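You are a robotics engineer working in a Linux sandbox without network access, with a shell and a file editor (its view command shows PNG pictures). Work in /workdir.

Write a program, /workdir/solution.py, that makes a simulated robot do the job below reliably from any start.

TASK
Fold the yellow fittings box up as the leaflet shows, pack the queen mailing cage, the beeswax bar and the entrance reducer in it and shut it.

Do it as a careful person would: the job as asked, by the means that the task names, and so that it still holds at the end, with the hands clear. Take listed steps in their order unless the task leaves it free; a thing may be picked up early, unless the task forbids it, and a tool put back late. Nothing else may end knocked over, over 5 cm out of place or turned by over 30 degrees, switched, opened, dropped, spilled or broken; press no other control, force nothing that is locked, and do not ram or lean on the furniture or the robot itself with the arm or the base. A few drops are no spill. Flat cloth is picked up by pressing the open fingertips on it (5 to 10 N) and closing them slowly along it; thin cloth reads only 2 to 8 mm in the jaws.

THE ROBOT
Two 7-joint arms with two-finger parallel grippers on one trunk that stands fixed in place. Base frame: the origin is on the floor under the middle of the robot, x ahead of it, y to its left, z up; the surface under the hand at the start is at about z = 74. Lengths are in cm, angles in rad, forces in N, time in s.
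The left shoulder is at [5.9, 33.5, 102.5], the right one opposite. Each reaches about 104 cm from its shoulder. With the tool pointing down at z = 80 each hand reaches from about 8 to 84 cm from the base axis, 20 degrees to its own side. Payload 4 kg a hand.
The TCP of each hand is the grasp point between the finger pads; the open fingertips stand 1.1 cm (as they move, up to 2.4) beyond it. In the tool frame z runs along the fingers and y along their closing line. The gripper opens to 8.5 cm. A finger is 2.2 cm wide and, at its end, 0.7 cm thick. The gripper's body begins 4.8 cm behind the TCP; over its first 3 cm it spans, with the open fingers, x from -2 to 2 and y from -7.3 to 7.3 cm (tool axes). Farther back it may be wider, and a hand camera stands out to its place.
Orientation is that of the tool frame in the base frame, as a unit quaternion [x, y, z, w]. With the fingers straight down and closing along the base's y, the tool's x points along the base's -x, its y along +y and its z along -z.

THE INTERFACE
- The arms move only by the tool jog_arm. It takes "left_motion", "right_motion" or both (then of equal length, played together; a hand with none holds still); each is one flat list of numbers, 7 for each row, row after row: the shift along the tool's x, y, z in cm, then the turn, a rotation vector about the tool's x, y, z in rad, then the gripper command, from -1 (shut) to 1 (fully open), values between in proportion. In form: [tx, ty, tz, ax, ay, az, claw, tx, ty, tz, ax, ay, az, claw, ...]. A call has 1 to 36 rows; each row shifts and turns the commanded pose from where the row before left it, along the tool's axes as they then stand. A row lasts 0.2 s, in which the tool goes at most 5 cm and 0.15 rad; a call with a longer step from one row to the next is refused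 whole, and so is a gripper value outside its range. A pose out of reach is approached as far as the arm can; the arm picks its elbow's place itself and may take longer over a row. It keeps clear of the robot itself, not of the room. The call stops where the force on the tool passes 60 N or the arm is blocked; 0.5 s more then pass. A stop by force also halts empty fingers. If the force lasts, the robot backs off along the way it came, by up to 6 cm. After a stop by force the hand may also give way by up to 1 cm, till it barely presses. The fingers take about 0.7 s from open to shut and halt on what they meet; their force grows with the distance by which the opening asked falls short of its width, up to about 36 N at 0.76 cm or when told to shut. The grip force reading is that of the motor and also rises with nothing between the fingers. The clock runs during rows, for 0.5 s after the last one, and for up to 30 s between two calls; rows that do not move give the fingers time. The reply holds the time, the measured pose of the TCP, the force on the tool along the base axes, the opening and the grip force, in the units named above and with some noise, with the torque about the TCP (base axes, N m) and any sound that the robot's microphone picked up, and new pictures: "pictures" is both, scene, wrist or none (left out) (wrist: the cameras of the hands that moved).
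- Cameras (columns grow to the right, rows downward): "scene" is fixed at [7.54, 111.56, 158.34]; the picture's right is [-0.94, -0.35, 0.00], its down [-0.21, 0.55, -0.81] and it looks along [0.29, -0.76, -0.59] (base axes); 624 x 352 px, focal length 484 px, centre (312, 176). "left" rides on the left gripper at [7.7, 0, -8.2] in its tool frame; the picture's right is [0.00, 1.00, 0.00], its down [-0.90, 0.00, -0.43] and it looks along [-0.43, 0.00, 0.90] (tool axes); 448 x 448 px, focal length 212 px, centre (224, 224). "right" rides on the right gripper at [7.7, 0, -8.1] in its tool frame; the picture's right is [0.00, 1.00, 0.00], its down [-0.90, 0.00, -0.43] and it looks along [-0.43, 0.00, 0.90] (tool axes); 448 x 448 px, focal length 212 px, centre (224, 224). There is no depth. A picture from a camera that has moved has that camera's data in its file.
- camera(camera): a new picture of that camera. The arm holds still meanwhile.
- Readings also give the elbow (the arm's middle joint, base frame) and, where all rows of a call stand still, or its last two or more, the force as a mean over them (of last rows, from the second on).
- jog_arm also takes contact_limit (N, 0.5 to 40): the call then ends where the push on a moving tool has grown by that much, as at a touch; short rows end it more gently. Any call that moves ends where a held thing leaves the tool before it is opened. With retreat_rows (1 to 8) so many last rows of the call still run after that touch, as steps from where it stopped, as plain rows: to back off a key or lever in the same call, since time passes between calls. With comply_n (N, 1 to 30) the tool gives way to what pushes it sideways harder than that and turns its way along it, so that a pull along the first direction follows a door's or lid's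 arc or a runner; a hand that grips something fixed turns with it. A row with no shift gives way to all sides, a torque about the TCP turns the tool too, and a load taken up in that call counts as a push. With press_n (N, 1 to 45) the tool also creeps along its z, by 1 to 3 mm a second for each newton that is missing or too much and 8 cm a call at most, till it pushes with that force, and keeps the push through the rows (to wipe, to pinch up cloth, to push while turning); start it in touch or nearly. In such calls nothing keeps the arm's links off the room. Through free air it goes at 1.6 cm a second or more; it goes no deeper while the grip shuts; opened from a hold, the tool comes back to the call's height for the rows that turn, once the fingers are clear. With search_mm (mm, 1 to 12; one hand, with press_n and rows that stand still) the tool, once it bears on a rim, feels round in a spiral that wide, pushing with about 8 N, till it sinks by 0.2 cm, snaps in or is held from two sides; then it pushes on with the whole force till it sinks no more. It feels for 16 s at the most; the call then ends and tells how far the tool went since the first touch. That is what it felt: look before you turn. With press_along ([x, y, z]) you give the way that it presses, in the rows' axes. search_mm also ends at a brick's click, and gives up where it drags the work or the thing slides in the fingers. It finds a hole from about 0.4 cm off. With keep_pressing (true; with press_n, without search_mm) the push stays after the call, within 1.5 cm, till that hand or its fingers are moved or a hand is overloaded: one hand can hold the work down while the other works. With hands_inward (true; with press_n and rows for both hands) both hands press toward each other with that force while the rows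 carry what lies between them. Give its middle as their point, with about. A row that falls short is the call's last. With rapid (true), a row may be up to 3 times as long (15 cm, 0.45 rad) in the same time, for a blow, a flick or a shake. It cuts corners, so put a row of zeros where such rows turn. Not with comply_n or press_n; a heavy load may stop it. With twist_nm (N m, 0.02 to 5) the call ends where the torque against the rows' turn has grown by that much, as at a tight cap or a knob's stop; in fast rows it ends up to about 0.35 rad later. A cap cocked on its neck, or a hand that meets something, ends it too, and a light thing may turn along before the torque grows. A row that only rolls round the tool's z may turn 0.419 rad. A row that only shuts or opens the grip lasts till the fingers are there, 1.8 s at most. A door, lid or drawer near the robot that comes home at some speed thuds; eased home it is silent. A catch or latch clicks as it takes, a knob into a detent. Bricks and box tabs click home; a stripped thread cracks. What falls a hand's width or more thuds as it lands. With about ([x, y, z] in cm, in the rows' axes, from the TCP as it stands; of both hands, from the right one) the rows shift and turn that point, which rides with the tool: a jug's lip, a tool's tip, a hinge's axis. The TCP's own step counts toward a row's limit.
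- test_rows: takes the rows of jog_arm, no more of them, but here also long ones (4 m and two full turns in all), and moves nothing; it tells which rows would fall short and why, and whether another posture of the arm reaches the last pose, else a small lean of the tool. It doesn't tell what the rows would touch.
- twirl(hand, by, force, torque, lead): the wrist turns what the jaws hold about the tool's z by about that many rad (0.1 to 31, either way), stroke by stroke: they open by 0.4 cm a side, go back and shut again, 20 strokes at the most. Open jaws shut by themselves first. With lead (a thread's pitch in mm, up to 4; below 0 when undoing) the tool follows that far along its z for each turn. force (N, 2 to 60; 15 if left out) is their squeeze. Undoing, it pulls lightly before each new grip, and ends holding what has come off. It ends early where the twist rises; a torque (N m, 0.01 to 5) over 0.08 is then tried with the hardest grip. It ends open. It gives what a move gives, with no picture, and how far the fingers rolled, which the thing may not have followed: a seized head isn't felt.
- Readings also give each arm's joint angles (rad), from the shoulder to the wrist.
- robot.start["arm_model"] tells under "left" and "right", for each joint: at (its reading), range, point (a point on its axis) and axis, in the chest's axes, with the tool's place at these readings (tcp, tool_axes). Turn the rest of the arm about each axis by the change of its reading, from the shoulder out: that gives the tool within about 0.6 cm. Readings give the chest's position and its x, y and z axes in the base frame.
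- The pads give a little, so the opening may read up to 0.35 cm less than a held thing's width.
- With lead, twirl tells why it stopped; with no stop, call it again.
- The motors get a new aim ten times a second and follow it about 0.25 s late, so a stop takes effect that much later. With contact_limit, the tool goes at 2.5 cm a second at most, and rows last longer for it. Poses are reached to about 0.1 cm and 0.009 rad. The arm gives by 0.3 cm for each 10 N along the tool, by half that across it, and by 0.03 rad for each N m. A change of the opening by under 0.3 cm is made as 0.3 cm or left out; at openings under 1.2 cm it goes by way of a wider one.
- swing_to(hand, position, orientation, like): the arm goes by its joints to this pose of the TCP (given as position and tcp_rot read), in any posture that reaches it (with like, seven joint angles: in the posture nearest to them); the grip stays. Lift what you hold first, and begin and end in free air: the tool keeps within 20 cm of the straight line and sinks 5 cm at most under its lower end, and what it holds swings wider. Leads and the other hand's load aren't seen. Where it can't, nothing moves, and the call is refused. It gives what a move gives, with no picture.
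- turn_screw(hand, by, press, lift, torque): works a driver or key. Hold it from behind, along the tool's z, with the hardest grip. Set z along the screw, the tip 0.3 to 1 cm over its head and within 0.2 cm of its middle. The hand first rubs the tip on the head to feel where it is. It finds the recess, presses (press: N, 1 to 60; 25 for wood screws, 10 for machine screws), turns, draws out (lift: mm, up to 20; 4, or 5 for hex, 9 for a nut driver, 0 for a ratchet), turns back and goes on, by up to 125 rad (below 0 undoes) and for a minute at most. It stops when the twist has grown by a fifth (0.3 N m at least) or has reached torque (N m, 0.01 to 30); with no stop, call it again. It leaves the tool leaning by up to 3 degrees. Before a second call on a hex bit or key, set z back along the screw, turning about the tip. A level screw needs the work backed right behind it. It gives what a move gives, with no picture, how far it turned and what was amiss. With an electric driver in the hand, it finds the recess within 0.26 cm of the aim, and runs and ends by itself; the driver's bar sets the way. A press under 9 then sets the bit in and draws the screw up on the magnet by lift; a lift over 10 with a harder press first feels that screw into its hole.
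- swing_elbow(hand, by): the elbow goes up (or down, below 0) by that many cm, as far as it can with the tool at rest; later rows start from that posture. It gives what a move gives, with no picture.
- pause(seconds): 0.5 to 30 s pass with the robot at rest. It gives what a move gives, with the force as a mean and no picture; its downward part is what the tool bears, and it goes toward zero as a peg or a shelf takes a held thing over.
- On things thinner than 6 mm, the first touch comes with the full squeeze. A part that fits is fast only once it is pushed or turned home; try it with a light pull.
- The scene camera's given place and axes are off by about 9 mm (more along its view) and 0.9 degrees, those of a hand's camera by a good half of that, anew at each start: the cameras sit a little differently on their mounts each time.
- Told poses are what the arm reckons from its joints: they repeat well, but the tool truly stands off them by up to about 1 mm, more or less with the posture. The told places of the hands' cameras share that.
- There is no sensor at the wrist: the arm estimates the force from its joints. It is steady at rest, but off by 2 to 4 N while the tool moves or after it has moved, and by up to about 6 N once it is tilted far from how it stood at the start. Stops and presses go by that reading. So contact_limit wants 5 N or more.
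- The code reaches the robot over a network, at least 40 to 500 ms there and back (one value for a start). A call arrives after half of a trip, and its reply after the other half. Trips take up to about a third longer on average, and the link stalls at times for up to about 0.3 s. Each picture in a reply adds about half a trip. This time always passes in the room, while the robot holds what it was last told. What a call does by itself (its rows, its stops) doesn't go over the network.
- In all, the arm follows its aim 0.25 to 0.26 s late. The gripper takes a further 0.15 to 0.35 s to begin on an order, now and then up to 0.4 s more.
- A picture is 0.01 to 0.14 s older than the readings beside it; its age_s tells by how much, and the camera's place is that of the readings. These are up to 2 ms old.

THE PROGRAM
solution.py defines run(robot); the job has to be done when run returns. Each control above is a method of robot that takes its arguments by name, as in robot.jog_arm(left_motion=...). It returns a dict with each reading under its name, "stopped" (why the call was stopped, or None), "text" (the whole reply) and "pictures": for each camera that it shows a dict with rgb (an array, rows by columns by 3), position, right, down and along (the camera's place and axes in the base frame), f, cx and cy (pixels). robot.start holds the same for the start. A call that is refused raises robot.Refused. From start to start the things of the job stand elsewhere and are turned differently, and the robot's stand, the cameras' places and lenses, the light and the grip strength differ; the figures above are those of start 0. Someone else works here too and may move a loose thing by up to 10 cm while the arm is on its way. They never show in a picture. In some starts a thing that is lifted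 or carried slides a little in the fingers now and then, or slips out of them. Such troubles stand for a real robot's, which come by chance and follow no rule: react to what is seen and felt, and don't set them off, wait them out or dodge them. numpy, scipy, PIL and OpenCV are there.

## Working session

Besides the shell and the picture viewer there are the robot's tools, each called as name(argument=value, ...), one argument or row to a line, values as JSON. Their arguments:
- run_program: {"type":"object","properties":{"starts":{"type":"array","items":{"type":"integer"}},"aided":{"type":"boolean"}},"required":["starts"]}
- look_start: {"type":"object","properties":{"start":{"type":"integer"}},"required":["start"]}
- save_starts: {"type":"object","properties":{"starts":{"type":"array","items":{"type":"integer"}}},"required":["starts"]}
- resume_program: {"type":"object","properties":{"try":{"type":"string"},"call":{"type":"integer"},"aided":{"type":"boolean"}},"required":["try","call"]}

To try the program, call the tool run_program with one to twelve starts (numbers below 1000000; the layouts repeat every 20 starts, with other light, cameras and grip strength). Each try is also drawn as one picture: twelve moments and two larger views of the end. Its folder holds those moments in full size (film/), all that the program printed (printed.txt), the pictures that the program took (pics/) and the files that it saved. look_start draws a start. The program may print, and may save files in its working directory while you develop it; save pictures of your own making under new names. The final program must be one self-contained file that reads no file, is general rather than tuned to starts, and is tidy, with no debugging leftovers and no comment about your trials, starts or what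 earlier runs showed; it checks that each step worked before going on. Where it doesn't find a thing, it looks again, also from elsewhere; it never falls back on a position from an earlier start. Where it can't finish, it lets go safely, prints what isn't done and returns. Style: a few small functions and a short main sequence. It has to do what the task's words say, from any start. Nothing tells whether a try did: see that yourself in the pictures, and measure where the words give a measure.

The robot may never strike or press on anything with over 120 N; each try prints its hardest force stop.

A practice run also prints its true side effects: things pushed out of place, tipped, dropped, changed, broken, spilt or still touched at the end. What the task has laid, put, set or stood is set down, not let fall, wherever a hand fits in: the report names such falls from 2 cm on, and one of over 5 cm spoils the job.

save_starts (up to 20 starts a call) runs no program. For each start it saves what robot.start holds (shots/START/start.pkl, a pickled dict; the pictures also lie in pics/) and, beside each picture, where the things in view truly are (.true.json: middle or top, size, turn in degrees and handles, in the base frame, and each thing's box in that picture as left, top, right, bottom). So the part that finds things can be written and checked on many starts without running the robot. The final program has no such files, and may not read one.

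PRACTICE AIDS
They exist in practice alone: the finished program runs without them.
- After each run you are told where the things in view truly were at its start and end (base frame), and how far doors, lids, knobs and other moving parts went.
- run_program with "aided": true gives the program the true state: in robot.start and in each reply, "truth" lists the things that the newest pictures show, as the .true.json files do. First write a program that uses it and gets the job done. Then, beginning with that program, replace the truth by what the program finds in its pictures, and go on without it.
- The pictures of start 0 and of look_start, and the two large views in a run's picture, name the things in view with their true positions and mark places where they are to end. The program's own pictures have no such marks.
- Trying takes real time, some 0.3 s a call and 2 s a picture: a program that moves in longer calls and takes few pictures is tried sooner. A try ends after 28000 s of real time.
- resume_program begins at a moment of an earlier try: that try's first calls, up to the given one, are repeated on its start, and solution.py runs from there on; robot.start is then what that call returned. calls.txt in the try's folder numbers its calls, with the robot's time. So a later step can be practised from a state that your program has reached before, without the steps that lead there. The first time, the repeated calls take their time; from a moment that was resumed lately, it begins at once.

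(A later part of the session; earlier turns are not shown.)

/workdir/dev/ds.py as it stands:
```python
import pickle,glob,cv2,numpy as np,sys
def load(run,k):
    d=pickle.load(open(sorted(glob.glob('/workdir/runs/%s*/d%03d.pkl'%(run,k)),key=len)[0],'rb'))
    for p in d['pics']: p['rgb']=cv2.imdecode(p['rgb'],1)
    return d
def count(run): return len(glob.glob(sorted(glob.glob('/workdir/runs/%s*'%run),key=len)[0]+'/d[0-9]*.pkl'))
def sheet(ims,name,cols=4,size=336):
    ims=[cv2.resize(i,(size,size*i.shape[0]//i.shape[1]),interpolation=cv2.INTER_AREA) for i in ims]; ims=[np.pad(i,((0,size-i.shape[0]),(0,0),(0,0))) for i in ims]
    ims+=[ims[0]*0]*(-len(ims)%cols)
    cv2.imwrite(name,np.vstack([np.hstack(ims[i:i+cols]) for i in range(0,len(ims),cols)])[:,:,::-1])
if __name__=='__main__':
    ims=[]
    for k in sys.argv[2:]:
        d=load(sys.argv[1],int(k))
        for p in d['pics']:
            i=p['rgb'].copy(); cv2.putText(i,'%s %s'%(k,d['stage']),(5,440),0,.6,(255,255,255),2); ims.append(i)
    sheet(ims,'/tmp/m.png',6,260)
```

```bash
cd /workdir && cat dev/src/g_rest.py dev/src/h_main.py; cat dev/mk3
```

```text
# ---------------------------------------------------------------- carrying the things

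def look_around(job):
    """Views of the table and of the box from the right hand, one after the other."""
    arm = job.right
    x, y, _ = job.box.place
    for tip, lean in (((44, -8, 17), 0), ((54, -9, 17), -15), ((x + 3, y - 6, 17), 0), ((38, -18, 17), 0),
                      ((54, -20, 17), -15), ((x - 12, y - 8, 20), 0), ((x + 10, y - 8, 20), -10)):
        arm.travel(arm.over(tip, 0, (lean, 0), 8.5), 17)
        yield arm.view()


def grasp_pose(arm, place, z, opening):
    """Across a thing at a place, within the wrist's range, and leaning off the leaflet if the camera faces it."""
    most = np.degrees(np.arctan2(*(place[:2] - arm.shoulder[:2])[::-1])) - 8
    yaw = most - (most - place[2]) % 180
    lean = np.interp(yaw, [-120, -90], [14, 0])
    return arm.over((*place[:2], z), yaw, (lean * cos(yaw), lean * sin(yaw)), opening)


def close_in(job, thing, opening):
    """Bring the open hand over a thing, following it if it has moved. Gives its place and the last view."""
    arm, place = job.right, thing.place
    for _ in range(4):
        aimed = place
        arm.travel(grasp_pose(arm, aimed, 8, opening), 9)
        view = arm.view()
        places = [seen.place for seen in job.unpacked(view, thing.kind)]
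        if not places and free_table([view], job.box, table_grid(aimed[:1], aimed[1:2])).all():
            raise Trouble("the thing is no longer where it was")
        place = min(places, key=lambda seen: np.linalg.norm((seen - aimed)[:2]), default=aimed)
        if np.linalg.norm((place - aimed)[:2]) < 1.5:
            return place, view
    raise Trouble("the thing keeps moving")


def pick_up(job, thing):
    """Grip a thing where both fingers have room. Gives the poses that bring its middle to a place."""
    arm, kind = job.right, thing.kind
    job.misses.append(thing.place[:2])
    wide = kind.width + (1.3 if np.abs(in_frame(thing.place[:2], job.box.place)).max() < 7 else 2.2)
    place, view = close_in(job, thing, wide)
    middle, lean = np.array([*place[:2], 0]), arm.aim[4:6].copy()
    yaw = arm.aim[3] + (place[2] - arm.aim[3] + 90) % 180 - 90
    fingers = table_grid((-1.3, 0, 1.3), np.outer([-1, 1], np.add([1.3, 2.2, 3.1], kind.width / 2)).ravel())
    along = max(np.outer([0, 1.2, -1.2, 2.4, -2.4], turn(z=yaw)[:, 0]),
                key=lambda shift: free_table([view], job.box, fingers @ turn(z=yaw).T + middle + shift).sum())
    arm.move([arm.over(middle + along + [0, 0, 6], yaw, lean, wide)])
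    if arm.move([arm.shifted((0, 0, -5.42))], step=0.5, contact_limit=8):
        raise Trouble("a finger came down on something beside the thing")
    if not any(arm.grip(size - 0.6) > size - 0.4 for size in (kind.width, kind.height, 1.0)):
        raise Trouble("the thing is not between the fingers")
    arm.carrying, opening = True, arm.aim[6]
    job.misses.pop()

    def holding(pose, goal, heading):
        axes = turn(z=heading - yaw)
        return pose(goal + axes @ along, heading, axes[:2, :2] @ lean, opening)

    return holding


def set_down(arm, pose_at):
    if arm.read("grip_width") < arm.aim[6] + 0.2:
        raise Trouble("the thing slipped out of the fingers")
    if not arm.move([pose_at(2.4), pose_at(1.6)], step=1, contact_limit=8):
        arm.touch(pose_at(-0.2))
    if arm.height() > 1.5:
        arm.rise(7)
        raise Trouble("the thing came down on something else")
    arm.carrying = False
    arm.grip(arm.aim[6] + 1.5)
    arm.rise(9)


def search(job, kind):
    """The palest thing of a kind that is not yet packed."""
    things = []
    for view in look_around(job):
        things += [new for new in job.worth_trying(view, kind)
                   if all(np.linalg.norm((new.place - old.place)[:2]) > 3 for old in things)]
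        if len(things) >= (2 if kind is BAR and not job.filled else 1):
            break
    if not things:
        job.misses.clear()
        raise Trouble("the thing is not to be seen")
    return min(things, key=lambda thing: thing.warmth)


def off_lane(job, thing, lane):
    """How far a thing's ends stick out of its lane of the box."""
    return np.max(np.abs(in_frame(axis_points(thing), job.box.place) - [lane, 0]) - [1.1, 6.3])


def look_in_lane(job, kind, lane):
    """The thing that a close look shows at a lane, if any."""
    job.right.travel(job.right.at((lane, -3, 9), -90, opening=8.5), 9)
    things = [thing for thing in job.unpacked(job.right.view(), kind) if off_lane(job, thing, lane) < 6]
    return min(things, key=lambda thing: off_lane(job, thing, lane), default=None)


def take_back(job, kind, u):
    """Feel for a thing that has slipped onto the front wall or into the box, and lay it on the table."""
    arm = job.right
    for v, z, opening in ((-9.4, 2, 7.5), (-5.3, 3, 5.6), (-1, 0.7, 1.55 * kind.width)):
        arm.travel(arm.at((u, v, 11), -90, opening=opening))
        if arm.move([arm.at((u, v, z), -90, opening=opening)], step=1, contact_limit=8):
            arm.move([arm.shifted((0, 0, 0.8))])
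        if arm.grip(0.8) > 1.4:
            arm.carrying = True
            arm.travel(arm.at((0, -16, 10), 0, opening=0.8), 10)
            arm.move([arm.at((0, -16, 0.4), 0, opening=0.8)], step=1, contact_limit=10)
            arm.carrying = False
            arm.grip(5.6)
            return job.overview()
        arm.grip(opening)


def lay_in_lane(job, thing, lane):
    """Bring a thing down where the fingers have room to grip it again, and only then near to a side wall."""
    arm, holding = job.right, pick_up(job, thing)
    job.tried.add(lane)

    def pose_at(z, v=0.2):
        return holding(arm.at, (np.interp(z, [1.6, 2.4], [lane, lane / 2]), v, z), -90)

    hover(job, arm, lambda z: pose_at(z, -16), 4 if in_frame(arm.aim[:2], job.box.place)[1] < -15 else 7)
    arm.travel(pose_at(7), 7)
    set_down(arm, pose_at)


def pack(job, kind, lane):
    """Lay a thing lengthwise in its lane of the box; if it has slipped before, it may be in the box already."""
    thing = None
    if lane in job.tried:
        take_back(job, kind, lane / 2)
        thing = look_in_lane(job, kind, lane)
    if not thing or off_lane(job, thing, lane) > 0:
        lay_in_lane(job, thing or search(job, kind), lane)
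        thing = look_in_lane(job, kind, lane)
    if thing and off_lane(job, thing, lane) > 0:
        return False
    job.filled.append(lane)
    return True


# ---------------------------------------------------------------- making room

def in_frame(points, place):
    return (points - place[:2]) @ turn(z=place[2])[:2, :2]


def axis_points(thing):
    """One end of a thing, its middle and its other end."""
    x, y, heading = thing.place
    return [x, y] + thing.kind.length * np.outer([-0.5, 0, 0.5], [cos(heading), sin(heading)])


def find_blank(job):
    if job.box.find([job.left.view(), job.right.view()]) > 0.5:
        return True
    job.left.travel(job.left.over((*np.random.uniform([40, 10], [52, 28]), 30), 0, opening=8.5), 24)
    return False


def calibrate(job, arm, stations):
    """Look at the blank from several sides, and fit the camera's true place along with the blank's."""
    views = []
    for u, v, z, yaw in stations:
        arm.travel(arm.at((u, v, z), yaw, opening=8.5), 12)
        views.append(arm.view())

    def solids(values):
        for view in views:
            view.mount = values[3:]
        return job.box.solids(values[:3])

    values = fit(views, solids, [*job.box.place, *arm.mount], np.array([9, 9, 9, *[0.6] * 6]), (4, 4, 4, 2, 1, 1))
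    if any(found < 0.6 * expected for expected, found in (agreement([view], solids(values)) for view in views)):
        job.box.find(views[-1:])
        raise Trouble("the views of the blank do not agree")
    job.box.place, arm.mount = values[:3], values[3:]
    return values[:3]


def choose_work_place(job):
    """A place for the box that leaves the hands room before the leaflet and before what stands to the left."""
    job.left.travel(job.left.over((46, 34, 22), 90, opening=8.5), 18)
    view = job.left.view()

    def free_up_to(grid, axis):
        seen = pick(view.clear, view.project(grid)) > 0.99
        blocked = (seen & ~free_table([view], job.box, grid)).sum(axis=1 - axis, keepdims=True) > 1
        return np.where(blocked, grid[..., axis], np.inf).min()

    x = np.clip(free_up_to(table_grid(range(42, 66), range(15, 43)), 0) - 21, 37, 44)
    y = np.clip(free_up_to(table_grid(np.arange(35, x + 14), range(54, 72)), 1) - 50, 8, 20)
    return np.array([x, y, 0])


def survey(job):
    """Learn the cameras' true places and how the two arms' told poses differ, and choose the work place."""
    left, right = job.left, job.right
    for arm in (left, right):
        arm.travel(arm.over((*arm.aim[:2], 24), 20 * arm.sign, opening=8.5), 24)
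    square = -job.box.place[2]
    place = calibrate(job, left, ((4, 6, 20, square), (4, 24, 17, square + 25), (0, 17, 4, 90), (-4, 10, 14, 180)))
    job.work_place = choose_work_place(job)
    left.travel(left.over((42, place[1] + 32, 22), 90), 22)
    gap = calibrate(job, right, ((4, -16, 16, square - 15), (4, 0, 20, square), (0, -12, 4, -90), (-4, -6, 14, -180)))
    gap = (gap - place)[:2]
    if np.linalg.norm(gap) > 0.7:
        return False
    right.offset[:2] += gap
    right.aim, job.box.place = right.measured(), place
    return True


def in_the_way(job, points, margin):
    """Which points the blank passes on its way to the work place, or the hand that folds it there."""
    passed = np.zeros(points.shape[:-1], bool)
    for share in np.linspace(0, 1, 12):
        spots = in_frame(points[..., :2], job.box.place + share * (job.work_place - job.box.place))
        passed |= (abs(spots[..., 0]) < 14 + margin) & (spots[..., 1] > -18 - margin - 3 * (share == 1))
    return passed


def put_aside(job, thing, views):
    """Lay a thing on the freest spot of the table."""
    arm, grid = job.right, table_grid(range(24, 76), range(-40, 10))
    free = free_table(views, job.box, grid) & ~in_the_way(job, grid, 2)
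    room = cv2.distanceTransform(np.pad(np.uint8(free), 1), cv2.DIST_L2, 5)
    room = cv2.erode(room, np.ones((int(thing.kind.length) - 1, 1)))[1:-1, 1:-1]
    x, y, _ = grid.reshape(-1, 3)[np.argmax(room * (abs(grid[..., 0] - 49) < 17) * (grid[..., 1] > -29))]
    holding = pick_up(job, thing)
    arm.travel(holding(arm.over, (x, y, 4), -10), 4)
    set_down(arm, lambda z: holding(arm.over, (x, y, z), -10))


def clear_away(job):
    """Put aside what lies on the blank or in its way."""
    views = list(itertools.islice(look_around(job), 4))
    for view, kind in itertools.product(views, (BAR, REDUCER)):
        for thing in job.worth_trying(view, kind):
            if in_the_way(job, axis_points(thing), 2).any():
                put_aside(job, thing, views)
                return False
    return True


def drag(job, poses):
    """Press the fingertips on the blank and draw it toward the work place, a little too far as they slip."""
    box, arms = job.box, (job.left, job.right)
    for arm in arms:
        arm.travel(poses(1.5)[arm])
        arm.touch(poses(-0.5)[arm])
    start, ways = box.place, []
    for share in np.linspace(0, 1.15, 30):
        box.place = start + share * (job.work_place - start)
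        ways.append(poses(0))
    box.place = job.work_place
    motions = {arm.side + "_motion": as_motion(ways[0][arm], [way[arm] for way in ways[:1] * 5 + ways]) for arm in arms}
    reading = job.robot.jog_arm(**motions, press_n=15)
    for arm in arms:
        arm.reading = reading
        arm.aim = arm.measured()
    for arm in arms:
        arm.rise(11)


def slide_blank(job):
    """Bring the blank to the work place with both hands, content with less from round to round."""
    def poses(z):
        return {job.left: job.left.at((3, 22, z), 90, opening=3), job.right: job.right.at((-2, -11, z), -90, opening=3)}

    for leeway in np.linspace(1, 2.5, 8):
        job.left.travel(poses(11)[job.left])
        hover(job, job.right, lambda z: poses(z)[job.right])
        if np.all(np.abs(job.work_place - job.box.place) < leeway * np.array([1.0, 1.5, 3.5])):
            job.overview()
            return True
        drag(job, poses)
    return False


# ---------------------------------------------------------------- the job

class Job:
    def __init__(self, robot):
        self.robot, self.box, self.views, self.work_place = robot, Box(), [], None
        self.tried, self.filled = set(), []  # the lanes that a thing was carried toward, and those that are packed
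        self.misses = []  # the places of grasps that failed
        self.left, self.right = Arm(robot, "left", self.box), Arm(robot, "right", self.box)

    def look(self):
        self.views = [self.left.view(), self.right.view()]
        self.box.follow(self.views)

    def measure(self, *panels):
        return self.box.measure(self.views, *panels)

    def unpacked(self, view, kind):
        """The things of a kind that a view shows on this side of the lid, but for those laid in the box."""
        things = [(thing, *in_frame(thing.place[:2], self.box.place)) for thing in find_things(view, kind, self.box)]
        return [thing for thing, u, v in things if v < 8 and all(np.hypot(u - lane, v) > 3 for lane in self.filled)]

    def worth_trying(self, view, kind):
        """As unpacked, but for those that the hand has twice found not to be there."""
        return [thing for thing in self.unpacked(view, kind)
                if sum(np.linalg.norm(thing.place[:2] - place) < 2.5 for place in self.misses) < 2]

    def overview(self, expected=()):
        """Take both hands off the box and look at it from above, expecting these new angles."""
        if self.right.height() < 4 and self.right.aim[6] < 1.3:
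            self.right.grip(3.5)
        self.left.rise(22)
        self.right.rise(11)
        stations = (self.right, (6, -14, 22), 0), (self.left, (2, 21, 22), 18)
        for arm, tip, yaw in stations[::1 if self.right.aim[1] > self.box.place[1] + 8 else -1]:
            arm.travel(arm.at(tip, yaw - self.box.place[2], opening=8.5), 22)
        self.box.angles.update(expected)
        self.box.flat = "floor"
        self.look()

    def carry_out(self, tries, step, *details):
        """Repeat a step till its own check is passed; after a trouble, let go and begin it anew."""
        trouble = None
        for _ in range(tries):
            try:
                if trouble and self.work_place is not None:
                    self.overview()
                trouble = None
                if step(self, *details):
                    return True
            except (Trouble, self.robot.Refused) as error:
                trouble = error
                print(f"{step.__name__}: {trouble}")
                self.let_go()
        return False

    def let_go(self):
        for arm in (self.left, self.right):
            try:
                arm.let_go()
            except (Trouble, self.robot.Refused) as error:
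                print(f"letting go: {error}")


STEPS = [
    ("find the blank", 4, find_blank),
    ("survey the table", 3, survey),
    ("clear the blank's way", 10, clear_away),
    ("slide the blank to the work place", 4, slide_blank),
    ("fold up the near side", 4, fold_side, NEAR),
    ("fold up the far side", 4, fold_side, FAR),
    ("fold in the front ears", 4, fold_front_ears),
    ("roll the front wall over and seat its tabs", 4, fold_front),
    ("fold in the back ears", 4, fold_back_ears),
    ("raise the back wall", 3, raise_back),
    ("lay the lid back", 3, lay_lid_back),
    ("crease the flap", 3, crease, "flap", (0, 26.75), (0, 1), 270, 108),
    ("crease the far wing", 3, crease, "far wing", (8.2, 20.3), (1, 0), 180, 170),
    ("crease the near wing", 3, crease, "near wing", (-8.2, 20.3), (-1, 0), 0, 170),
    ("stand the lid up", 3, raise_back),
    ("press the front wall home again", 3, firm_front),
    ("pack the queen mailing cage", 8, pack, BAR, -4.6),
    ("pack the beeswax bar", 8, pack, BAR, 4.6),
    ("pack the entrance reducer", 8, pack, REDUCER, 0.0),
    ("shut the lid", 3, shut_lid)]


def run(robot):
    job = Job(robot)
    for number, (_, *step) in enumerate(STEPS):
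        if not job.carry_out(*step):
            job.let_go()
            print("Not done: " + "; ".join(name for name, *_ in STEPS[number:]))
            return
    print("The box is folded, packed and shut.")
#!/bin/bash
# mk3 [first] [last] [verbose panels] [state file]: dev build with logging; "mk3 final" builds the clean one
cd /workdir/dev/src; cat a_head.py b_model.py c_box.py d_arm.py f_steps.py g_rest.py h_main.py | grep -v "DEBUG" > /workdir/solution.py
if [ "$1" != final ]; then cat z_dev.py >> /workdir/solution.py
echo "FIRST=${1:-None}; LAST=${2:-None}; VERBOSE=${3:-None}" >> /workdir/solution.py
[ -n "$4" ] && python3 -c "print('STATE=',open('/workdir/$4','rb').read())" >> /workdir/solution.py; fi
python3 -m py_compile /workdir/solution.py
```

```bash
cd /workdir && cat dev/src/d_arm.py dev/src/f_steps.py
```

```text
# ---------------------------------------------------------------- the arms

DOWN = np.diag([-1.0, 1.0, -1.0])
WRIST = 33.3
SWIVEL = {"left": -0.8, "right": -0.35}


def attitude(yaw, lean_x, lean_y):
    return turn(-lean_y, lean_x) @ turn(z=yaw) @ DOWN


def finger_length(opening):
    """How far the fingertips stand beyond the TCP."""
    return np.interp(opening, [2.1, 4.24, 6.44, 7.5, 8.52], [2.39, 2.23, 1.76, 1.45, 1.07])


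def in_steps(start, way, step, twist=8.0):
    """The poses of the rows that lead from start through the poses of a way."""
    rows = []
    for goal in way:
        change = goal - start
        angle = abs(change[3]) + np.hypot(*change[4:6])
        count = int(max(np.linalg.norm(change[:3]) / step, angle / twist)) + 1
        rows += [np.append((start + change * k / count)[:6], goal[6]) for k in range(1, count + 1)]
        start = goal
    return rows


def as_motion(start, rows):
    """Poses as the flat list of steps that jog_arm takes."""
    motion = []
    for row in rows:
        axes = attitude(*start[3:6])
        motion += [*axes.T @ (row - start)[:3],
                   *Rotation.from_matrix(axes.T @ attitude(*row[3:6])).as_rotvec(),
                   np.clip(row[6] / 4.26 - 1, -1, 1)]
        start = row
    return [float(value) for value in motion]


class Arm:
    def __init__(self, robot, side, box):
        self.robot, self.side, self.box = robot, side, box
        self.sign = 1 if side == "left" else -1
        self.shoulder = np.add(robot.start["arm_model"][side]["point"][1], robot.start["chest position"])
        self.reading, self.carrying, self.clicks, self.swivel = robot.start, False, 0, SWIVEL[side]
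        self.mount, self.offset = np.zeros(6), np.zeros(3)  # the errors of its camera's place and of its told poses
        roll = np.degrees(self.read("joint angles")[6])
        self.aim = np.array([0, 0, 0, self.sign * (160 - roll), 0, 0, self.read("grip_width")])
        self.aim = self.measured()

    def read(self, name):
        return np.array(self.reading[f"{self.side}_{name}"])

    def view(self):
        picture = self.robot.camera(camera=self.side)["pictures"][self.side]
        return View({**picture, "position": picture["position"] - self.offset}, self.read("grip_width"), self.mount)

    def measured(self):
        """The pose that the hand has, with the opening last asked for."""
        axes = Rotation.from_quat(self.read("tcp_rot")).as_matrix()
        lean = -np.degrees(axes[:2, 2]) / np.sinc(np.arccos(min(1, -axes[2, 2])) / np.pi)
        rest = attitude(self.aim[3], *lean).T @ axes
        yaw = self.aim[3] - np.degrees(np.arctan2(rest[1, 0], rest[0, 0]))
        return np.array([*self.read("position") - self.offset, yaw, *lean, self.aim[6]])

    def height(self):
        """The fingertips' height over the table."""
        pose = self.measured()
        return pose[2] + attitude(*pose[3:6])[2, 2] * finger_length(self.read("grip_width")) - TABLE

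    def over(self, tip, yaw, lean=(0, 0), opening=0.0, off=(0, 0)):
        """The pose that brings the point off of the fingertips to tip, given in the base frame.

        The hand leans a little more or less where its wrist would be too near to the
        shoulder or too far from it.
        """
        tip, lean = np.add(tip, [0, 0, TABLE]), np.array(lean, float)
        for _ in range(3):
            arm = tip - WRIST * attitude(0, *lean)[:, 2] - self.shoulder
            span = np.linalg.norm(arm)
            excess = span - np.clip(span, 25.5, 71.5)
            lean -= np.degrees(excess / WRIST) * arm[:2] / np.linalg.norm(arm[:2])
        tcp = tip - attitude(yaw, *lean) @ [*off, finger_length(opening)]
        return np.array([*tcp, yaw, *lean, opening])

    def at(self, tip, yaw, lean=(0, 0), opening=0.0, off=(0, 0)):
        """As over, but in the box frame."""
        x, y, heading = self.box.place
        axes = turn(z=heading)
        return self.over(axes @ tip + [x, y, 0], yaw + heading, axes[:2, :2] @ lean, opening, off)

    def move(self, way, step=4.0, twist=8.0, **options):
        """Go through the poses of a way. Tells whether a touch that was asked for ended it."""
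        rows = in_steps(self.aim, way, step, twist)
        while rows:
            motion = {self.side + "_motion": as_motion(self.aim, rows[:36])}
            self.reading = self.robot.jog_arm(**motion, **options)
            self.clicks += self.reading["text"].count("click")
            why = self.reading["stopped"] or re.search(r".*out of reach.*|$", self.reading["text"])[0]
            done = int(re.search(r"row (\d+)|$", why)[1] or 36)
            self.aim, rows = rows[:done][-1], rows[done:]
            if "as was asked" in why:
                self.aim = np.append(self.measured()[:3], self.aim[3:])
                return True
            if why or "press_n" in options:
                goal, self.aim = self.aim, self.measured()
            if re.search("(upper arm|elbow|forearm) on something outside", why):
                self.swivel = SWIVEL[self.side] - 0.6 * self.sign  # the elbow is kept farther in from now on
            if re.search(r"short by 0\.[0-5] cm and 0\.0", why):
                continue
            if "held thing left" in why and not self.carrying:
                rows = in_steps(self.aim, [goal] + rows, step, twist)
            elif why:
                raise Trouble(why)
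        return False

    def shifted(self, shift=(0, 0, 0), opening=None):
        return np.array([*self.aim[:3] + shift, *self.aim[3:6], self.aim[6] if opening is None else opening])

    def grip(self, opening):
        self.move([self.shifted(opening=opening)] * 5)
        return self.read("grip_width")

    def touch(self, goal):
        return self.move([goal], step=0.25, contact_limit=5)

    def press(self, force):
        """Press straight down, and keep pressing till the hand moves again."""
        down = [float(value) for value in -attitude(*self.aim[3:6])[2]]
        self.move([self.aim] * 8, press_n=force, keep_pressing=True, press_along=down)

    def rise(self, height):
        """Lift the fingertips straight up to at least that height, easing off a press first."""
        for _ in range(2):
            up = height - self.height()
            if up > 0.5:
                self.aim = self.measured()
                tip = self.aim[:3] + attitude(*self.aim[3:6])[:, 2] * finger_length(self.aim[6])
                top = self.over((*tip[:2], height), self.aim[3], self.aim[4:6], self.aim[6])
                self.move([self.shifted((0, 0, min(up, z))) for z in (0.5, 1.0, 2.0)] + [top])
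                self.aim = self.measured()

    def relax(self):
        """Swing the elbow back to its usual side, where it is clear of the other arm and of the room."""
        joints = self.read("joint angles")
        missing = self.swivel - joints[2]
        if abs(missing) > 0.3 and not self.carrying:
            joints[2] = np.clip(joints[2] + 2 * missing, -3, 3)
            self.reading = self.robot.swing_to(hand=self.side, position=self.read("position").tolist(),
                                               orientation=self.read("tcp_rot").tolist(), like=joints.tolist())
            self.aim = self.measured()

    def let_go(self):
        """Put down what the hand holds, open it a little and draw it back, unwinding a wrist that is at its end."""
        self.aim, holding = self.measured(), self.carrying and self.read("grip_width") > self.aim[6] + 0.2
        self.carrying = False
        if holding:
            self.touch(self.shifted((0, 0, -self.height())))
        roll, back = self.read("joint angles")[6], np.zeros(7)
        back[3] = self.sign * np.degrees(roll - np.clip(roll, -2.8, 2.8))
        if self.height() < 15:
            self.grip(min(self.read("grip_width") + 1.5, 8.5))
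            back[:3] = -8 * attitude(*self.aim[3:6])[:, 2]
        self.move([self.aim + share * back for share in (0.12, 0.25, 1)], step=1)

    def travel(self, goal, height=11.0):
        """Go up to a clear height, across, and down to goal."""
        self.rise(height)
        above = goal.copy()
        above[2] = max(goal[2], TABLE + height + finger_length(goal[6]))
        self.move([above])
        if height > 10:
            self.relax()
        if np.linalg.norm(goal - self.aim) > 0.15 and self.move([goal], step=1, contact_limit=12):
            raise Trouble(f"the {self.side} hand met something on its way down")
        for allowed in (0.2, 0.25, 0.5):
            error = self.measured() - goal
            if np.linalg.norm(error[:3]) < allowed and np.linalg.norm(error[3:6]) < 6 * allowed:
                self.aim[:3] += error[:3] / 2
                return
            self.aim = self.measured()
            self.move([goal])
        raise Trouble(f"the {self.side} hand does not get to its place")


# ---------------------------------------------------------------- folding

def hover(job, arm, pose_at, height=11.0):
    """Bring a hand over its place on the box, and follow the box if that has moved."""
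    for _ in range(3):
        goal = pose_at(height)
        arm.travel(goal, height)
        job.look()
        if np.linalg.norm((pose_at(height) - goal)[:3]) < 1.0:
            return
    raise Trouble("the box keeps moving")


def keep_at_work_place(job):
    """Bring the box back if it has been moved far; the step then begins anew."""
    if np.any(np.abs(job.box.place - job.work_place) > [3, 4, 10]):
        job.overview()
        if job.box.angles.get("inner wall", 0) > 80:
            clamp_front(job)
        else:
            slide_blank(job)
        raise Trouble("the box had been moved")


def pin(job, arm, u, v, yaw, lean=0.0, opening=3.0):
    """Hold the card down on the table with the fingertips."""
    off = (-1.1 * np.sign(round(attitude(yaw, 0, lean)[2, 0], 1)), 0)

    def pose_at(z):
        return arm.at((u, v, z), yaw, (0, lean), opening, off)

    hover(job, arm, pose_at)
    keep_at_work_place(job)
    arm.move([pose_at(1.5)])
    if not arm.touch(pose_at(-0.5)):
        raise Trouble("the hand found nothing to hold down")
    arm.press(30)


def across(arm, hinge, out, yaw):
    """Poses in the plane across a hinge: the fingers' inner side r out from it and z up."""
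    off = (-1.1 * np.sign(attitude(yaw, 0, 0)[:2, 0] @ out), 0)
    return lambda r, z: arm.at((*np.add(hinge, np.multiply(out, r)), z), yaw, opening=3, off=off)


def pry_up(job, arm, at, width, top=70):
    """Raise a panel that lies flat: push the fingertips on its cut edge and lift that."""
    hover(job, arm, lambda z: at(width + 1, z))
    arm.move([at(width + 1, 0.8)])
    arm.touch(at(width + 1, -0.3))
    floor = np.clip(arm.height(), 0.03, 0.12)
    radius = width - 1.3
    arm.move([at(width + 0.8, floor), at(radius, floor)], step=0.4)
    arc = [(radius + angle / 175, angle) for angle in range(10, top + 1, 10)]
    arm.move([at(r * cos(angle), floor + r * sin(angle)) for r, angle in arc], step=0.8)
    clear = width + 0.8
    arm.move([at(clear * cos(top), clear * sin(top)), at(width + 1.5, clear * sin(top))], step=1)


def sweep(at, width, first, last):
    """The way on which the fingers lead a raised panel from one angle to another."""
    radius = width - 0.75
    return [at(width * cos(angle) + 0.15, min(radius - 0.2, width * sin(angle) - 1.3)) if angle <= 90
            else at(radius * cos(angle) + 0.15 * sin(angle), 0.15 + radius * sin(angle) - 0.15 * cos(angle))
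            for angle in np.linspace(first, last, int(abs(last - first) / 7) + 2)]


def get_under(job, arm, at, width, panel):
    """Put the fingertips beside a panel's edge, with that raised enough to go under it."""
    for _ in range(3):
        if job.box.angles.get(panel, 0) > 18:
            hover(job, arm, lambda z: at(width + 1.5, z))
            return arm.move([at(width + 1.5, 0.75)])
        pry_up(job, arm, at, width)
        arm.travel(at(width - 2, 11))
        job.box.angles[panel] = 26
        job.look()
        job.measure(panel)
    raise Trouble(f"the {panel} does not lift")


def fold_side(job, side):
    """Fold a side well past upright, so that it springs back to upright."""
    folder, holder = (job.right, job.left) if side == NEAR else (job.left, job.right)
    panel = NAMES[side] + " side"
    at = across(folder, (8.65 * side, 0), (side, 0), 0 if side == NEAR else 180)
    folder.travel(at(9, 14))
    pin(job, holder, -5.5 * side, 0, 180 if side == NEAR else 0)
    get_under(job, folder, at, 4.8, panel)
    folder.move(sweep(at, 4.8, 25, 150))
    r, z = -3.9, 1.6
    for _ in range(12):
        folder.move([at(r, z)], step=0.3)
        if folder.height() < 1.85:
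            break
        deeper = np.clip(folder.height() - 1.8, 0.15, 0.4)
        r, z = r - 0.4 * deeper, z - deeper
    folder.move(sweep(at, 4.8, 150, 75) + [at(3, 3.9), at(3, 11)])
    job.overview({panel: 85, NAMES[side] + " front ear": -34, NAMES[side] + " back ear": -34})
    return job.measure(panel) > 78


def fold_ear(job, arm, side, end, yaw):
    """Swing an ear in with the shut fingers, far enough that it stays square."""
    half_u, half_v = (1.1, 0.8) if yaw % 180 == 0 else (0.8, 1.1)

    def behind(angle, z=1.3):
        gap = 0.15 + half_u * abs(cos(angle)) + half_v * abs(sin(angle))
        inward, along = 4 * sin(angle) - gap * cos(angle), 4 * cos(angle) + gap * sin(angle)
        lean = (10 * side * cos(angle), 10 * end * sin(angle))
        return arm.at((side * (8.65 - inward), end * (7.32 + along), z), yaw, lean)

    hover(job, arm, lambda z: behind(-62, z))
    angles = [*np.linspace(-62, 165, 24), 165, 165, 165, *np.linspace(150, 65, 7)]
    arm.move([behind(angle) for angle in angles] + [behind(65, 11)])


def fold_ears(job, arm, end, yaw, least):
    ears = {side: f"{name} {'front' if end == FRONT else 'back'} ear" for side, name in NAMES.items()}
    for side, ear in ears.items():
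        if job.box.angles[ear] < least:
            fold_ear(job, arm, side, end, yaw)
            job.box.angles[ear] = 84
    job.overview()
    return min(job.measure(ear) for ear in ears.values()) >= least


def fold_front_ears(job):
    pin(job, job.left, 0, 6, 90, lean=25)
    job.box.angles.update({"near side": 82, "far side": 82})
    return fold_ears(job, job.right, FRONT, 0, 70)


def on_inner_wall(front_wall, wall_top, inner_wall, out):
    """(v, z) of a point on the inner wall's outer face, at these angles of the three hinges."""
    a, b, c = np.cumsum([front_wall, wall_top, inner_wall])
    return np.array([-7.65 - 4.81 * cos(a) - 0.67 * cos(b) - out * cos(c) - 0.15 * sin(c),
                     0.15 + 4.81 * sin(a) + 0.67 * sin(b) + out * sin(c) - 0.15 * cos(c)])


def front_finger(arm, point, lean, opening, thickness=0.0):
    """The pose that brings the finger on the box's side to a point (v, z)."""
    return arm.at((4.5, *point), -180, (0, -lean), opening, (0, -opening / 2 - thickness))


def lift_front(job):
    """Bend the front panels up till a finger fits under their edge."""
    arm, angles = job.right, job.box.angles
    for _ in range(5):
        if angles.get("front wall", 0) < 30:
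            pry_up(job, arm, across(arm, (0, -7.65), (0, -1), -90), 10.0, top=60)
            angles.update({"front wall": 8, "wall top": 12})
        hover(job, arm, lambda z: front_finger(arm, (-19.5, z), 40, 0, 0.7))
        if on_inner_wall(job.measure("front wall", "wall top"), angles["wall top"], 0, 4.5)[1] > 2.0:
            return
    raise Trouble("the front wall does not lift")


def roll_front(job):
    """Raise the front wall and roll the inner wall down over the ears, between the jaws."""
    arm = job.right
    finger = functools.partial(front_finger, arm)
    arm.move([finger((-19.5, 3), 40, 0, 0.7)])
    arm.move([finger((v, 1.4), 40, 0, 0.7) for v in (-19.5, -15.3)], step=1, contact_limit=15)
    points = [on_inner_wall(11 + 77 * f, 12 + 10 * f, 1 + 5 * f, 3.2) for f in np.linspace(0, 1, 10)]
    arm.move([finger(point, 40, np.interp(point[1], [5, 8], [0, 5.35]), 0.7) for point in points], step=1)
    arm.move([finger(on_inner_wall(90, top, inner, 3.3), 40, 5.35, thickness)
              for top, inner, thickness in ((35, 10, 0.5), (48, 16, 0.25), (60, 24, 0))], step=0.4)
    way = []
    for top, inner in ((65, 35), (65, 53), (66, 69), (68, 82), (70, 92), (75, 97), (80, 100)):
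        point = on_inner_wall(90, top, inner, 3.3)
        jaws = point - [-7.8, min(2.4, point[1])]
        way.append(finger(point, np.degrees(np.arctan2(jaws[1], jaws[0])), np.hypot(*jaws)))
    arm.move(way, step=0.3, twist=3)


def seat_tabs(job):
    """With the walls pinched together, press on the wall top till the tabs click into the slots."""
    left, right = job.left, job.right

    def pose_at(z):
        return left.at((-6, -7.0, z), 0, (-14, 12), off=(1.1, 0))

    left.travel(pose_at(6.6), 10)
    left.touch(pose_at(4.5))
    for _ in range(3):
        if left.clicks + right.clicks < 2:
            right.grip(0.3)
            left.press(35)
            right.grip(1.22)


def fold_front(job):
    pin(job, job.left, 0, 6, 90, lean=25)
    job.left.clicks = job.right.clicks = 0
    lift_front(job)
    roll_front(job)
    seat_tabs(job)
    if not job.left.clicks + job.right.clicks:
        job.overview({"front wall": 50, "wall top": 55, "inner wall": 55})
        return False
    job.overview({"front wall": 89.5, "wall top": 87, "inner wall": 93.5, "near side": 89.3, "far side": 89.3,
                  "near front ear": 89.6, "far front ear": 89.6})
    return True


def clamp_pose(arm, z=2.2, opening=0.0, tilt=0.0):
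    """The jaws on either side of the front wall, with the tray tilted about its front edge."""
    tip = turn(x=tilt) @ [0, 0.48, z] - [0, 7.8, 0]
    return arm.at(tip, -180, (0, -tilt), opening)


def move_tray(job, place):
    """Slide the box to a place with the hand that clamps its front wall."""
    job.box.place = place
    job.right.move([clamp_pose(job.right)], step=0.7, twist=1)


def clamp_front(job):
    arm = job.right
    hover(job, arm, lambda z: clamp_pose(arm, z, 3.5))
    if arm.move([clamp_pose(arm, 6, 3.5), clamp_pose(arm, 2.2, 3.5)], step=1, contact_limit=10):
        raise Trouble("the fingers came down on the front wall")
    if not 0.6 < arm.grip(0) < 1.4:
        raise Trouble("the front wall is not between the fingers")
    if np.any(np.abs(job.box.place - job.work_place) > [2, 2, 5]):
        move_tray(job, job.work_place)


def fold_back_ears(job):
    clamp_front(job)
    return fold_ears(job, job.left, BACK, 270, 80)


def on_lid(back_wall, lid, out):
    """(v, z) of a point on the lid's outer face, at these angles of the two hinges."""
    slope = back_wall + lid
    return np.array([7.65 + 4.81 * cos(back_wall) + out * cos(slope) + 0.15 * sin(slope),
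                     0.15 + 4.81 * sin(back_wall) + out * sin(slope) - 0.15 * cos(slope)])


def under_lid(arm, point, u=0.0):
    return arm.at((u, *point), 180, (0, 50), off=(0, 0.7))


def raise_back(job):
    """Raise the back wall with the lid.

    The right hand, clamped on the front wall, draws the tray clear of what stands to the left
    and tips it, so that the other hand gets under the lid.
    """
    left, right = job.left, job.right
    out = 12.6 if job.box.angles.get("flap", 0) > 30 else 16.5
    clamp_front(job)
    move_tray(job, job.work_place - [0, 11, 0])
    left.travel(under_lid(left, (32.5, 1.6)), 22)
    right.move([clamp_pose(right, tilt=10)], twist=3)
    if left.move([under_lid(left, (12.46 + out, 1.6))], step=1, contact_limit=10):
        raise Trouble("the hand does not get under the lid")
    right.move([clamp_pose(right)], twist=3)
    angles = [*range(10, 91, 10), 90, 70, 50, 35, 20]
    way = [under_lid(left, on_lid(angle, 8, np.interp(angle, [40, 80], [out, 10]))) for angle in angles]
    left.move(way + [under_lid(left, (32.5, 10))], step=2)
    left.rise(22)
    move_tray(job, job.work_place)
    job.overview({"back wall": 37, "lid": 5})
    return job.measure("back wall", "lid") > 14 and job.box.angles["back wall"] + job.box.angles["lid"] > 23


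def lay_lid_back(job):
    """Lay the lid on the table again, where its wings and flap can be creased."""
    arm = job.left
    clamp_front(job)
    points = [on_lid(angle, 0, 12) + [-0.8 * sin(angle), 0.3 + 0.8 * cos(angle)] for angle in range(55, 0, -10)]
    arm.travel(arm.at((0, 14, 20), 180, (0, 15)), 22)
    arm.move([arm.at((0, *point), 180, (0, 15)) for point in points + [(24.4, 0.45)] * 3], step=2)
    job.overview({"back wall": 7, "lid": 4})
    return job.measure("back wall", "lid") < 15


def firm_front(job):
    """Press the inner wall right down again, as clamping the front wall works it up a little."""
    arm = job.right

    def pose_at(z):
        return arm.at((0, -7.0, z), -180, (0, 12))

    hover(job, arm, pose_at)
    arm.move([pose_at(6.6)])
    if not arm.touch(pose_at(4.5)):
        raise Trouble("the hand missed the front wall")
    arm.press(30)
    height = arm.height()
    arm.rise(11)
    return height < 5.4


def crease(job, panel, hinge, out, yaw, top):
    """Fold a wing or the flap over to top; it keeps a good half of that."""
    arm = job.left
    at = across(arm, hinge, out, yaw)
    arm.travel(arm.at((0, 35, 17), max(yaw, 60), opening=3), 17)
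    pin(job, job.right, 3 if out[0] < 0 else -3, 16.5, -90, lean=-30, opening=4.5)
    job.box.flat = "lid"
    get_under(job, arm, at, 3.9, panel)
    dwell = [at(-3.2, 0.3)] + [at(-3.2, -0.1)] * 3 if top > 160 else sweep(at, 3.9, top, top)
    arm.move(sweep(at, 3.9, 25, top) + dwell + sweep(at, 3.9, top, 50) + [at(3.5, 3), at(3.5, 11)])
    kept = 0.57 * (top - 12)
    job.overview({panel: kept})
    return job.measure(panel) > kept - 12


# ---------------------------------------------------------------- shutting

def astride_lid(arm, lid, opening, tilt):
    """One finger on the lid and the other outside the flap; tilt turns the hand off the lid's plane."""
    return arm.at((3, *on_lid(90, lid, 8)), 180, (0, 90 - lid - tilt), opening, (0, -opening / 2))


def shut_lid(job):
    """Swing the lid over, squeeze the flap in behind the front wall and push the lid home."""
    left, right = job.left, job.right

    def on_wall(z):
        return right.at((-3, -7.4, z), -180, (0, -45), 1.5, (0, -0.75))

    hover(job, right, on_wall)
    keep_at_work_place(job)
    right.move([on_wall(6)])
    right.touch(on_wall(4.5))
    right.press(15)
    job.look()
    edge = on_lid(job.measure("back wall", "lid"), job.box.angles["lid"], 14.3)
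    left.travel(under_lid(left, (edge[0] + 4, 7), 3), 22)
    stations = [(22, 5, 11), (45, 8, 12), (60, 8, 11), (75, 8, 10)] + [(90, lid, 8.5) for lid in (10, 20, 30, 40)]
    left.move([under_lid(left, on_lid(*station), 3) for station in stations], step=2)
    left.move([astride_lid(left, 45, 0, 0)] + [astride_lid(left, 45, min(w, 8.4), -3) for w in range(11)])
    left.move([astride_lid(left, 52, 8.4, 5), astride_lid(left, 58, 8.4, 17)], step=1)
    left.move([astride_lid(left, 58, 8.4 - 2.2 * f, 17 + 9 * f) for f in (*np.linspace(0, 1, 7), 1, 1)])
    left.move([astride_lid(left, lid, 6.2, 26) for lid in (65, 70, 75, 78)], step=0.3)
    left.move([astride_lid(left, 78, 6.2 + 1.2 * f, 26 - 8 * f) for f in np.linspace(0, 1, 4)]
              + [astride_lid(left, 80, 7.4, 8)])
    right.aim = right.measured()
    right.move([right.shifted(-8 * attitude(*right.aim[3:6])[:, 2])], step=1)
    left.move([astride_lid(left, lid, 7.4, tilt) for lid, tilt in ((86, -2), (90, -7), (92, -9))], step=0.5)
    job.overview({"back wall": 88, "lid": 92, "flap": 87, "near wing": 89, "far wing": 89})
    tucked = job.measure("back wall", "lid") + job.box.angles["lid"] > 174
    return tucked and min(job.measure(name + " wing") for name in NAMES.values()) > 35
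```

```bash
cd /workdir && cat dev/v2.py; cat dev/src/z_dev.py; cat dev/sheet2.py; cat dev/sheet.py; ls shots; python3 -c "
from PIL import Image
ims=[Image.open('runs/074_start439/pics/'+n).convert('RGB') for n in ['001_left.png','002_right.png','004_left.png','008_left.png']]
W=Image.new('RGB',(896,896))
for i,m in enumerate(ims): W.paste(m,((i%2)*448,(i//2)*448))
W.save('/tmp/m.png')"
```

```text
import sys,time; sys.path.insert(0,'/workdir/dev')
from ds import *
DEBUG=[]
for f in ('a_head','b_model','c_box'): exec(open('/workdir/dev/src/%s.py'%f).read())
np.set_printoptions(precision=2, suppress=True, linewidth=200)
def scene(run,k):
    d=load(run,k); b=Box(); b.place,b.angles,b.flat=d['place'],dict(d['angles']),d['flat']
    return d,b,[View(p,o,m) for p,o,m in zip(d['pics'],d['opening'],d['mounts'])]
def overlay(v,solids,z=2):
    im=cv2.resize(v.picture['rgb'],None,fx=z,fy=z,interpolation=cv2.INTER_CUBIC)
    for faces,n,_ in solids:
        front=int(n@(v.camera()[0]-faces[0].mean(0))>0)
        cv2.polylines(im,[np.int32(16*(z*(v.project(faces[front])+.5)-.5))],True,(0,0,255),1,cv2.LINE_AA,4)
    im[cv2.resize(v.clear,None,fx=z,fy=z)<.5]//=2
    return im
def masks(run,ks,size=300):
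    ims=[]
    for k in ks:
        d,b,V=scene(run,k); v=V[-1]; ims.append(v.picture['rgb'])
        for t in THINGS: ims.append(np.uint8(np.dstack([255*THINGS[t]['mask'](v,b)*v.clear]*3)))
    sheet(ims,'/tmp/m.png',4,size)
def masks(run,ks,size=300):
    ims=[]
    for k in ks:
        d,b,V=scene(run,k); v=V[-1]; ims.append(v.picture['rgb']); ims.append(np.uint8(np.dstack([255*bar_mask(v,v.paint(b.solids())[::2,::2])*v.clear]*3)))
    sheet(ims,'/tmp/m.png',6,size)
def finds(run,ks=None,quiet=True):
    for k in ks or range(1,count(run)+1):
        d,b,V=scene(run,k)
        if d['kind']!='find': continue
        v=V[0]; K={n[0]:t for n,t in d['known'].items() if n[:3] in ('que','bee','ent')}; line=''; bad=False; got=set()
        for kind in (BAR,REDUCER):
            DEBUG.clear(); ts=find_things(v,kind,b); order=''
            for sc,sh,p,sp in DEBUG:
                e,n=min((np.hypot(*(p[:2]-K[n]['centre'][:2])),n) for n in K); ok=[t for t in ts if t.place is p]
                line+=' %s%s(%.1f %.2f+%.2f s%.2f%s)'%(n if e<1.5 else '?%.0f,%.0f'%tuple(p[:2]),'' if ok else '-',e,sc,sh,sp,' w%.2f'%ok[0].warmth if ok else '')
                bad|=bool(ok) and e>1.0 or not ok and e>1.5 and sc+sh>1.8 and sp>.65
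                if ok: got.add(n)
            w={min((np.hypot(*(t.place[:2]-K[n]['centre'][:2])),n) for n in K)[1]:t.warmth for t in ts}
            if 'q' in w and 'b' in w and w['q']>w['b']: bad=True; line+=' SWAP'
        for n in K:
            c=np.array(K[n]['centre']); px=v.project(c)
            if n not in got and (px>35).all() and (px<413).all() and np.abs(c-v.picture['position'])[:2].max()<25 and cv2.erode(v.clear,np.ones((51,51)))[int(px[1]),int(px[0])]: bad=True; line+=' MISS '+n
        if bad or not quiet: print(run[4:],k,line)
src=open('/workdir/dev/src/z_dev.py').read(); exec(src[src.index('TRUE='):src.index('class Spy')])
def truth_of(d):
    p,a,_=true_state(d['truth']); return p,{**d['angles'],**a}
def errs(run,ks=None):
    """place error of each view alone, with true angles"""
    for k in ks or range(3,count(run)+1):
        d,b,V=scene(run,k)
        if d['kind']!='look' or d['flat']!='floor': continue
        P,A=truth_of(d)
        if P is None: continue
        out=''
        for v in V:
            x=fit([v],lambda t:box_solids(t,A),P,np.array([1,1,2.])); e,f=agreement([v],box_solids(x,A)); R=np.array(v.picture['right'])
            out+='  %s q%.2f yaw %4.0f z %2.0f'%(' '.join('%5.2f'%t for t in x-P),f/e,np.degrees(np.arctan2(-R[0],R[1])),v.picture['position'][2]-74)
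        print('%2d %-12s'%(k,d['stage'][-12:]),out)


import pickle, time, sys, traceback
np.set_printoptions(precision=2, suppress=True, linewidth=200)
def log(*a):
    with open('log.txt','a') as f: print(*a,file=f)
print=(lambda P:lambda *a,**k:P(*a,**k) if k else (P(*a),log('  !!',*a)))(print)
TRUE={'left side':'near side','right side':'far side','left front ear':'near front ear','right front ear':'far front ear','left back ear':'near back ear','right back ear':'far back ear','front wall':'front wall','wall top':'wall top','inner wall':'inner wall','back wall':'back wall','lid':'lid','lid flap':'flap','left lid wing':'near wing','right lid wing':'far wing'}
def short(n): return ''.join(w[0] for w in n.split()).upper() if ' ' in n else n.upper()[:3]
def true_state(truths):
    T={}
    for t in truths: T[t['name'].replace('yellow fittings box','').strip() or 'box']=t
    A=[];B=[]
    for n,q in (('box',(0,0)),('back wall',(0,7.65)),('front wall',(0,-7.65)),('left side',(-8.65,0)),('right side',(8.65,0))):
        if n in T: A.append(q); B.append(T[n]['centre' if n=='box' else 'pivot'][:2])
    place=None
    if len(A)>2:
        A=np.array(A,float);B=np.array(B); a=A-A.mean(0); c=B-B.mean(0); yaw=np.degrees(np.arctan2((a[:,0]*c[:,1]-a[:,1]*c[:,0]).sum(),(a*c).sum()))
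        place=np.array([*(B.mean(0)-turn(z=yaw)[:2,:2]@A.mean(0)),yaw])
    return place,{TRUE[n]:T[n]['now'] for n in T if n in TRUE},T
class Spy:
    def __init__(s,robot): s._r=robot; s.start=robot.start; s.Refused=robot.Refused; s.n=0; s.truth={}; s.fresh=[]; s.elbow=99; s.t=0; s.k=0
    def __getattr__(s,name):
        def call(**k):
            verbose=VERBOSE and VERBOSE[0] in JOB.stage
            if verbose and name=='jog_arm': k['pictures']='both'
            r=getattr(s._r,name)(**k); s.n+=1; s.t=r.get('time_s',s.t); box=JOB.box
            for t in r.get('truth') or []:
                o=s.truth.get(t['name'])
                if o and t['name'][:3] not in ('yel','que','bee','ent') and np.linalg.norm(np.subtract(o['centre'],t['centre']))>.09: log('   %d NUDGE'%s.n,t['name'],np.subtract(t['centre'],o['centre']),'since',o['n'])
                t['n']=s.n; s.truth[t['name']]=t; s.fresh.append(t)
            if name=='jog_arm' and box.place is not None:
                h='left' if 'left_motion' in k else 'right'; Q=Rotation.from_quat(r[h+'_tcp_rot']).as_matrix(); B=turn(z=box.place[2])
                tip=B.T@(r[h+'_position']+Q[:,2]*finger_length(r[h+'_grip_width'])-[*box.place[:2],74])
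                line='%d %s %s tip %s F %s w %.2f %s'%(s.n,sys._getframe(2).f_code.co_name,h[0],tip,np.round(B.T@r[h+'_force']),r[h+'_grip_width'],'touch' if r['stopped'] else '')
                if verbose:
                    p,a,_=true_state(r.get('truth') or []); log('     ',line,'' if p is None else B[:2,:2].T@(p-box.place)[:2],' '.join('%s=%.0f'%(short(n),v) for n,v in a.items() if n in VERBOSE))
                with open('moves.txt','a') as f: print(line,r[h+'_elbow'],r[h+'_joint angles'],file=f)
                s.elbow=min(s.elbow,r['right_elbow'][1]+38)
                if r['stopped'] and 'as was asked' not in r['stopped'] and 'held thing' not in r['stopped']: log('   %d STOP'%s.n,r['stopped'][:200])
                if 'heard' in r['text']: log('   %d'%s.n,re.search('heard.*',r['text'])[0])
            return r
        return call
def wrap(owner,name):
    def deco(f):
        old=owner[name] if isinstance(owner,dict) else getattr(owner,name); new=lambda *a,**k:f(old,*a,**k)
        owner.__setitem__(name,new) if isinstance(owner,dict) else setattr(owner,name,new)
    return deco
def dump(kind,views,**k):
    R=JOB.robot; R.k+=1; b=JOB.box
    pickle.dump(dict(kind=kind,stage=JOB.stage,pics=[{**v.picture,'rgb':cv2.imencode('.png',v.picture['rgb'])[1]} for v in views],opening=[v.opening for v in views],mounts=[v.mount for v in views],truth=R.fresh,known=dict(R.truth),place=b.place,angles=dict(b.angles),flat=b.flat,n=R.n,**k),open('d%03d.pkl'%R.k,'wb'))
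@wrap(View,'__init__')
def _(old,s,p,o,*a): old(s,p,o,*a); s.opening=o
@wrap(Box,'settle')
def _(old,s,*a,**k): q=old(s,*a,**k); s.q=q if len(a)>1 else max(q,getattr(s,'q',0)); return q
@wrap(Box,'find')
def _(old,s,views): q=old(s,views); log('   wide search',s.place,'q %.2f'%q); return q
@wrap(Box,'follow')
def _(old,s,views):
    R=JOB.robot; dump('look',views); was=s.place; s.q=0
    try: old(s,views)
    finally:
        P=true_state(R.fresh)[0]; e=np.zeros(3) if P is None or s.flat=='lid' else s.place-P; JOB.err.append(e)
        if (abs(e)>[.3,.3,.8]).any() or s.q<.5: log('  %d look%d'%(R.n,R.k),s.place,'moved',s.place-was,'err',e,'q %.2f'%s.q)
@wrap(Job,'look')
def _(old,s): s.robot.fresh=[]; old(s)
@wrap(Box,'measure')
def _(old,s,views,*panels):
    R=JOB.robot; r=old(s,views,*panels); A=true_state(R.fresh)[1]
    JOB.line+=' '+','.join('%s=%.0f'%(short(p),s.angles[p])+('/%.0f'%A[p] if p in A else '') for p in panels)+'(%d q%.2f)'%(R.k,s.q); return r
@wrap(globals(),'find_things')
def _(old,view,kind,box):
    ts=old(view,kind,box); K=JOB.robot.truth
    if not hasattr(view,'dumped'): dump('find',[view]); view.dumped=JOB.robot.k
    JOB.line+=' %d:'%view.dumped
    for t in ts:
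        e,n=min([(np.hypot(*(t.place[:2]-K[n]['centre'][:2])),n) for n in K if n[:3] in ('que','bee','ent')] or [(99,'?')])
        JOB.line+=n[0]+('%.1f'%e if e<1 else '!%.0f,%.0f'%tuple(t.place[:2]))
    return ts
@wrap(globals(),'drag')
def _(old,job,poses): JOB.line+=' '+str(np.round(job.box.place-job.work_place,1)); old(job,poses)
@wrap(globals(),'fit')
def _(old,views,*a):
    x=old(views,*a)
    if len(views)>2: dump('survey',views); P=true_state(JOB.robot.fresh)[0]; log('   calib',x[:3],'err',None if P is None else x[:3]-P,x[3:],[round(float(f/e),2) for e,f in (agreement([v],a[0](x)) for v in views)])
    return x
def run(robot):
    global JOB
    job=JOB=Job(Spy(robot)); R=job.robot; job.err=[np.zeros(3)]; job.stage=''; on=FIRST is None
    if not on:
        st=pickle.loads(STATE); job.box.place,job.box.angles,job.left.mount,job.right.mount,job.work_place,job.filled,job.right.offset=st; job.right.aim=job.right.measured()
    for name,tries,step,*details in STEPS:
        on|=FIRST is not None and FIRST in name
        if not on: continue
        pickle.dump((job.box.place,job.box.angles,job.left.mount,job.right.mount,job.work_place,job.filled,job.right.offset),open('state_%d.pk'%R.n,'wb'))
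        def traced(j,*d):
            j.line=''; j.stage=name; n=R.n; r='TROUBLE'; R.elbow=99
            try: r=step(j,*d); return r
            finally: log('%d %s:%s%s%s'%(n,name[:22],j.line,'' if r is not False and r!='TROUBLE' and r else ' => %s'%r,' ELBOW %.0f'%R.elbow if R.elbow<-3 else ''))
        traced.__name__=step.__name__; job.stage=name
        if 'HOOK' in globals(): HOOK(job,name)
        if not job.carry_out(tries,traced,*details): job.let_go(); log('FAILED',name); break
        if step is survey: log('   work',job.work_place,job.right.offset)
        if LAST and LAST in name: break
    else: log('DONE')
    log('t %.0f'%R.t,'rms',np.sqrt(np.mean(np.square(job.err),0)))
import sys,glob,os
from PIL import Image, ImageDraw
r,a,b=sys.argv[1],int(sys.argv[2]),int(sys.argv[3])
cam=sys.argv[4] if len(sys.argv)>4 else 'right'
P=[p for p in sorted(glob.glob(f'/workdir/runs/{r}/pics/*_{cam}.png')) if a<=int(os.path.basename(p).split('_')[0])<=b]
S=300; cols=5
W=Image.new('RGB',(cols*S,((len(P)+cols-1)//cols)*S))
for i,p in enumerate(P):
    im=Image.open(p).convert('RGB').resize((S,S)); ImageDraw.Draw(im).text((4,4),os.path.basename(p),fill=(255,0,0)); W.paste(im,(i%cols*S,i//cols*S))
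W.save('/tmp/m.png'); print(len(P))
import sys,glob,os
from PIL import Image, ImageDraw
runs=sorted(glob.glob(f'/workdir/runs/{sys.argv[1]}_start*'))
S=330
n=len(runs); cols=4
W=Image.new('RGB',(cols*S, ((n+1)//2)*S))
for i,r in enumerate(runs):
    L=sorted(glob.glob(r+'/pics/*_left.png'))
    R=sorted(glob.glob(r+'/pics/*_right.png'))
    for k,p in enumerate((L[-2],L[-1])):
        im=Image.open(p).convert('RGB').resize((S,S))
        ImageDraw.Draw(im).text((4,4),os.path.basename(r)+' '+os.path.basename(p),fill=(255,0,0))
        W.paste(im,((i%2*2+k)*S,i//2*S))
W.save('/tmp/m.png')
0
1
10
11
12
13
14
15
16
17
18
19
2
3
4
5
6
7
8
9
```

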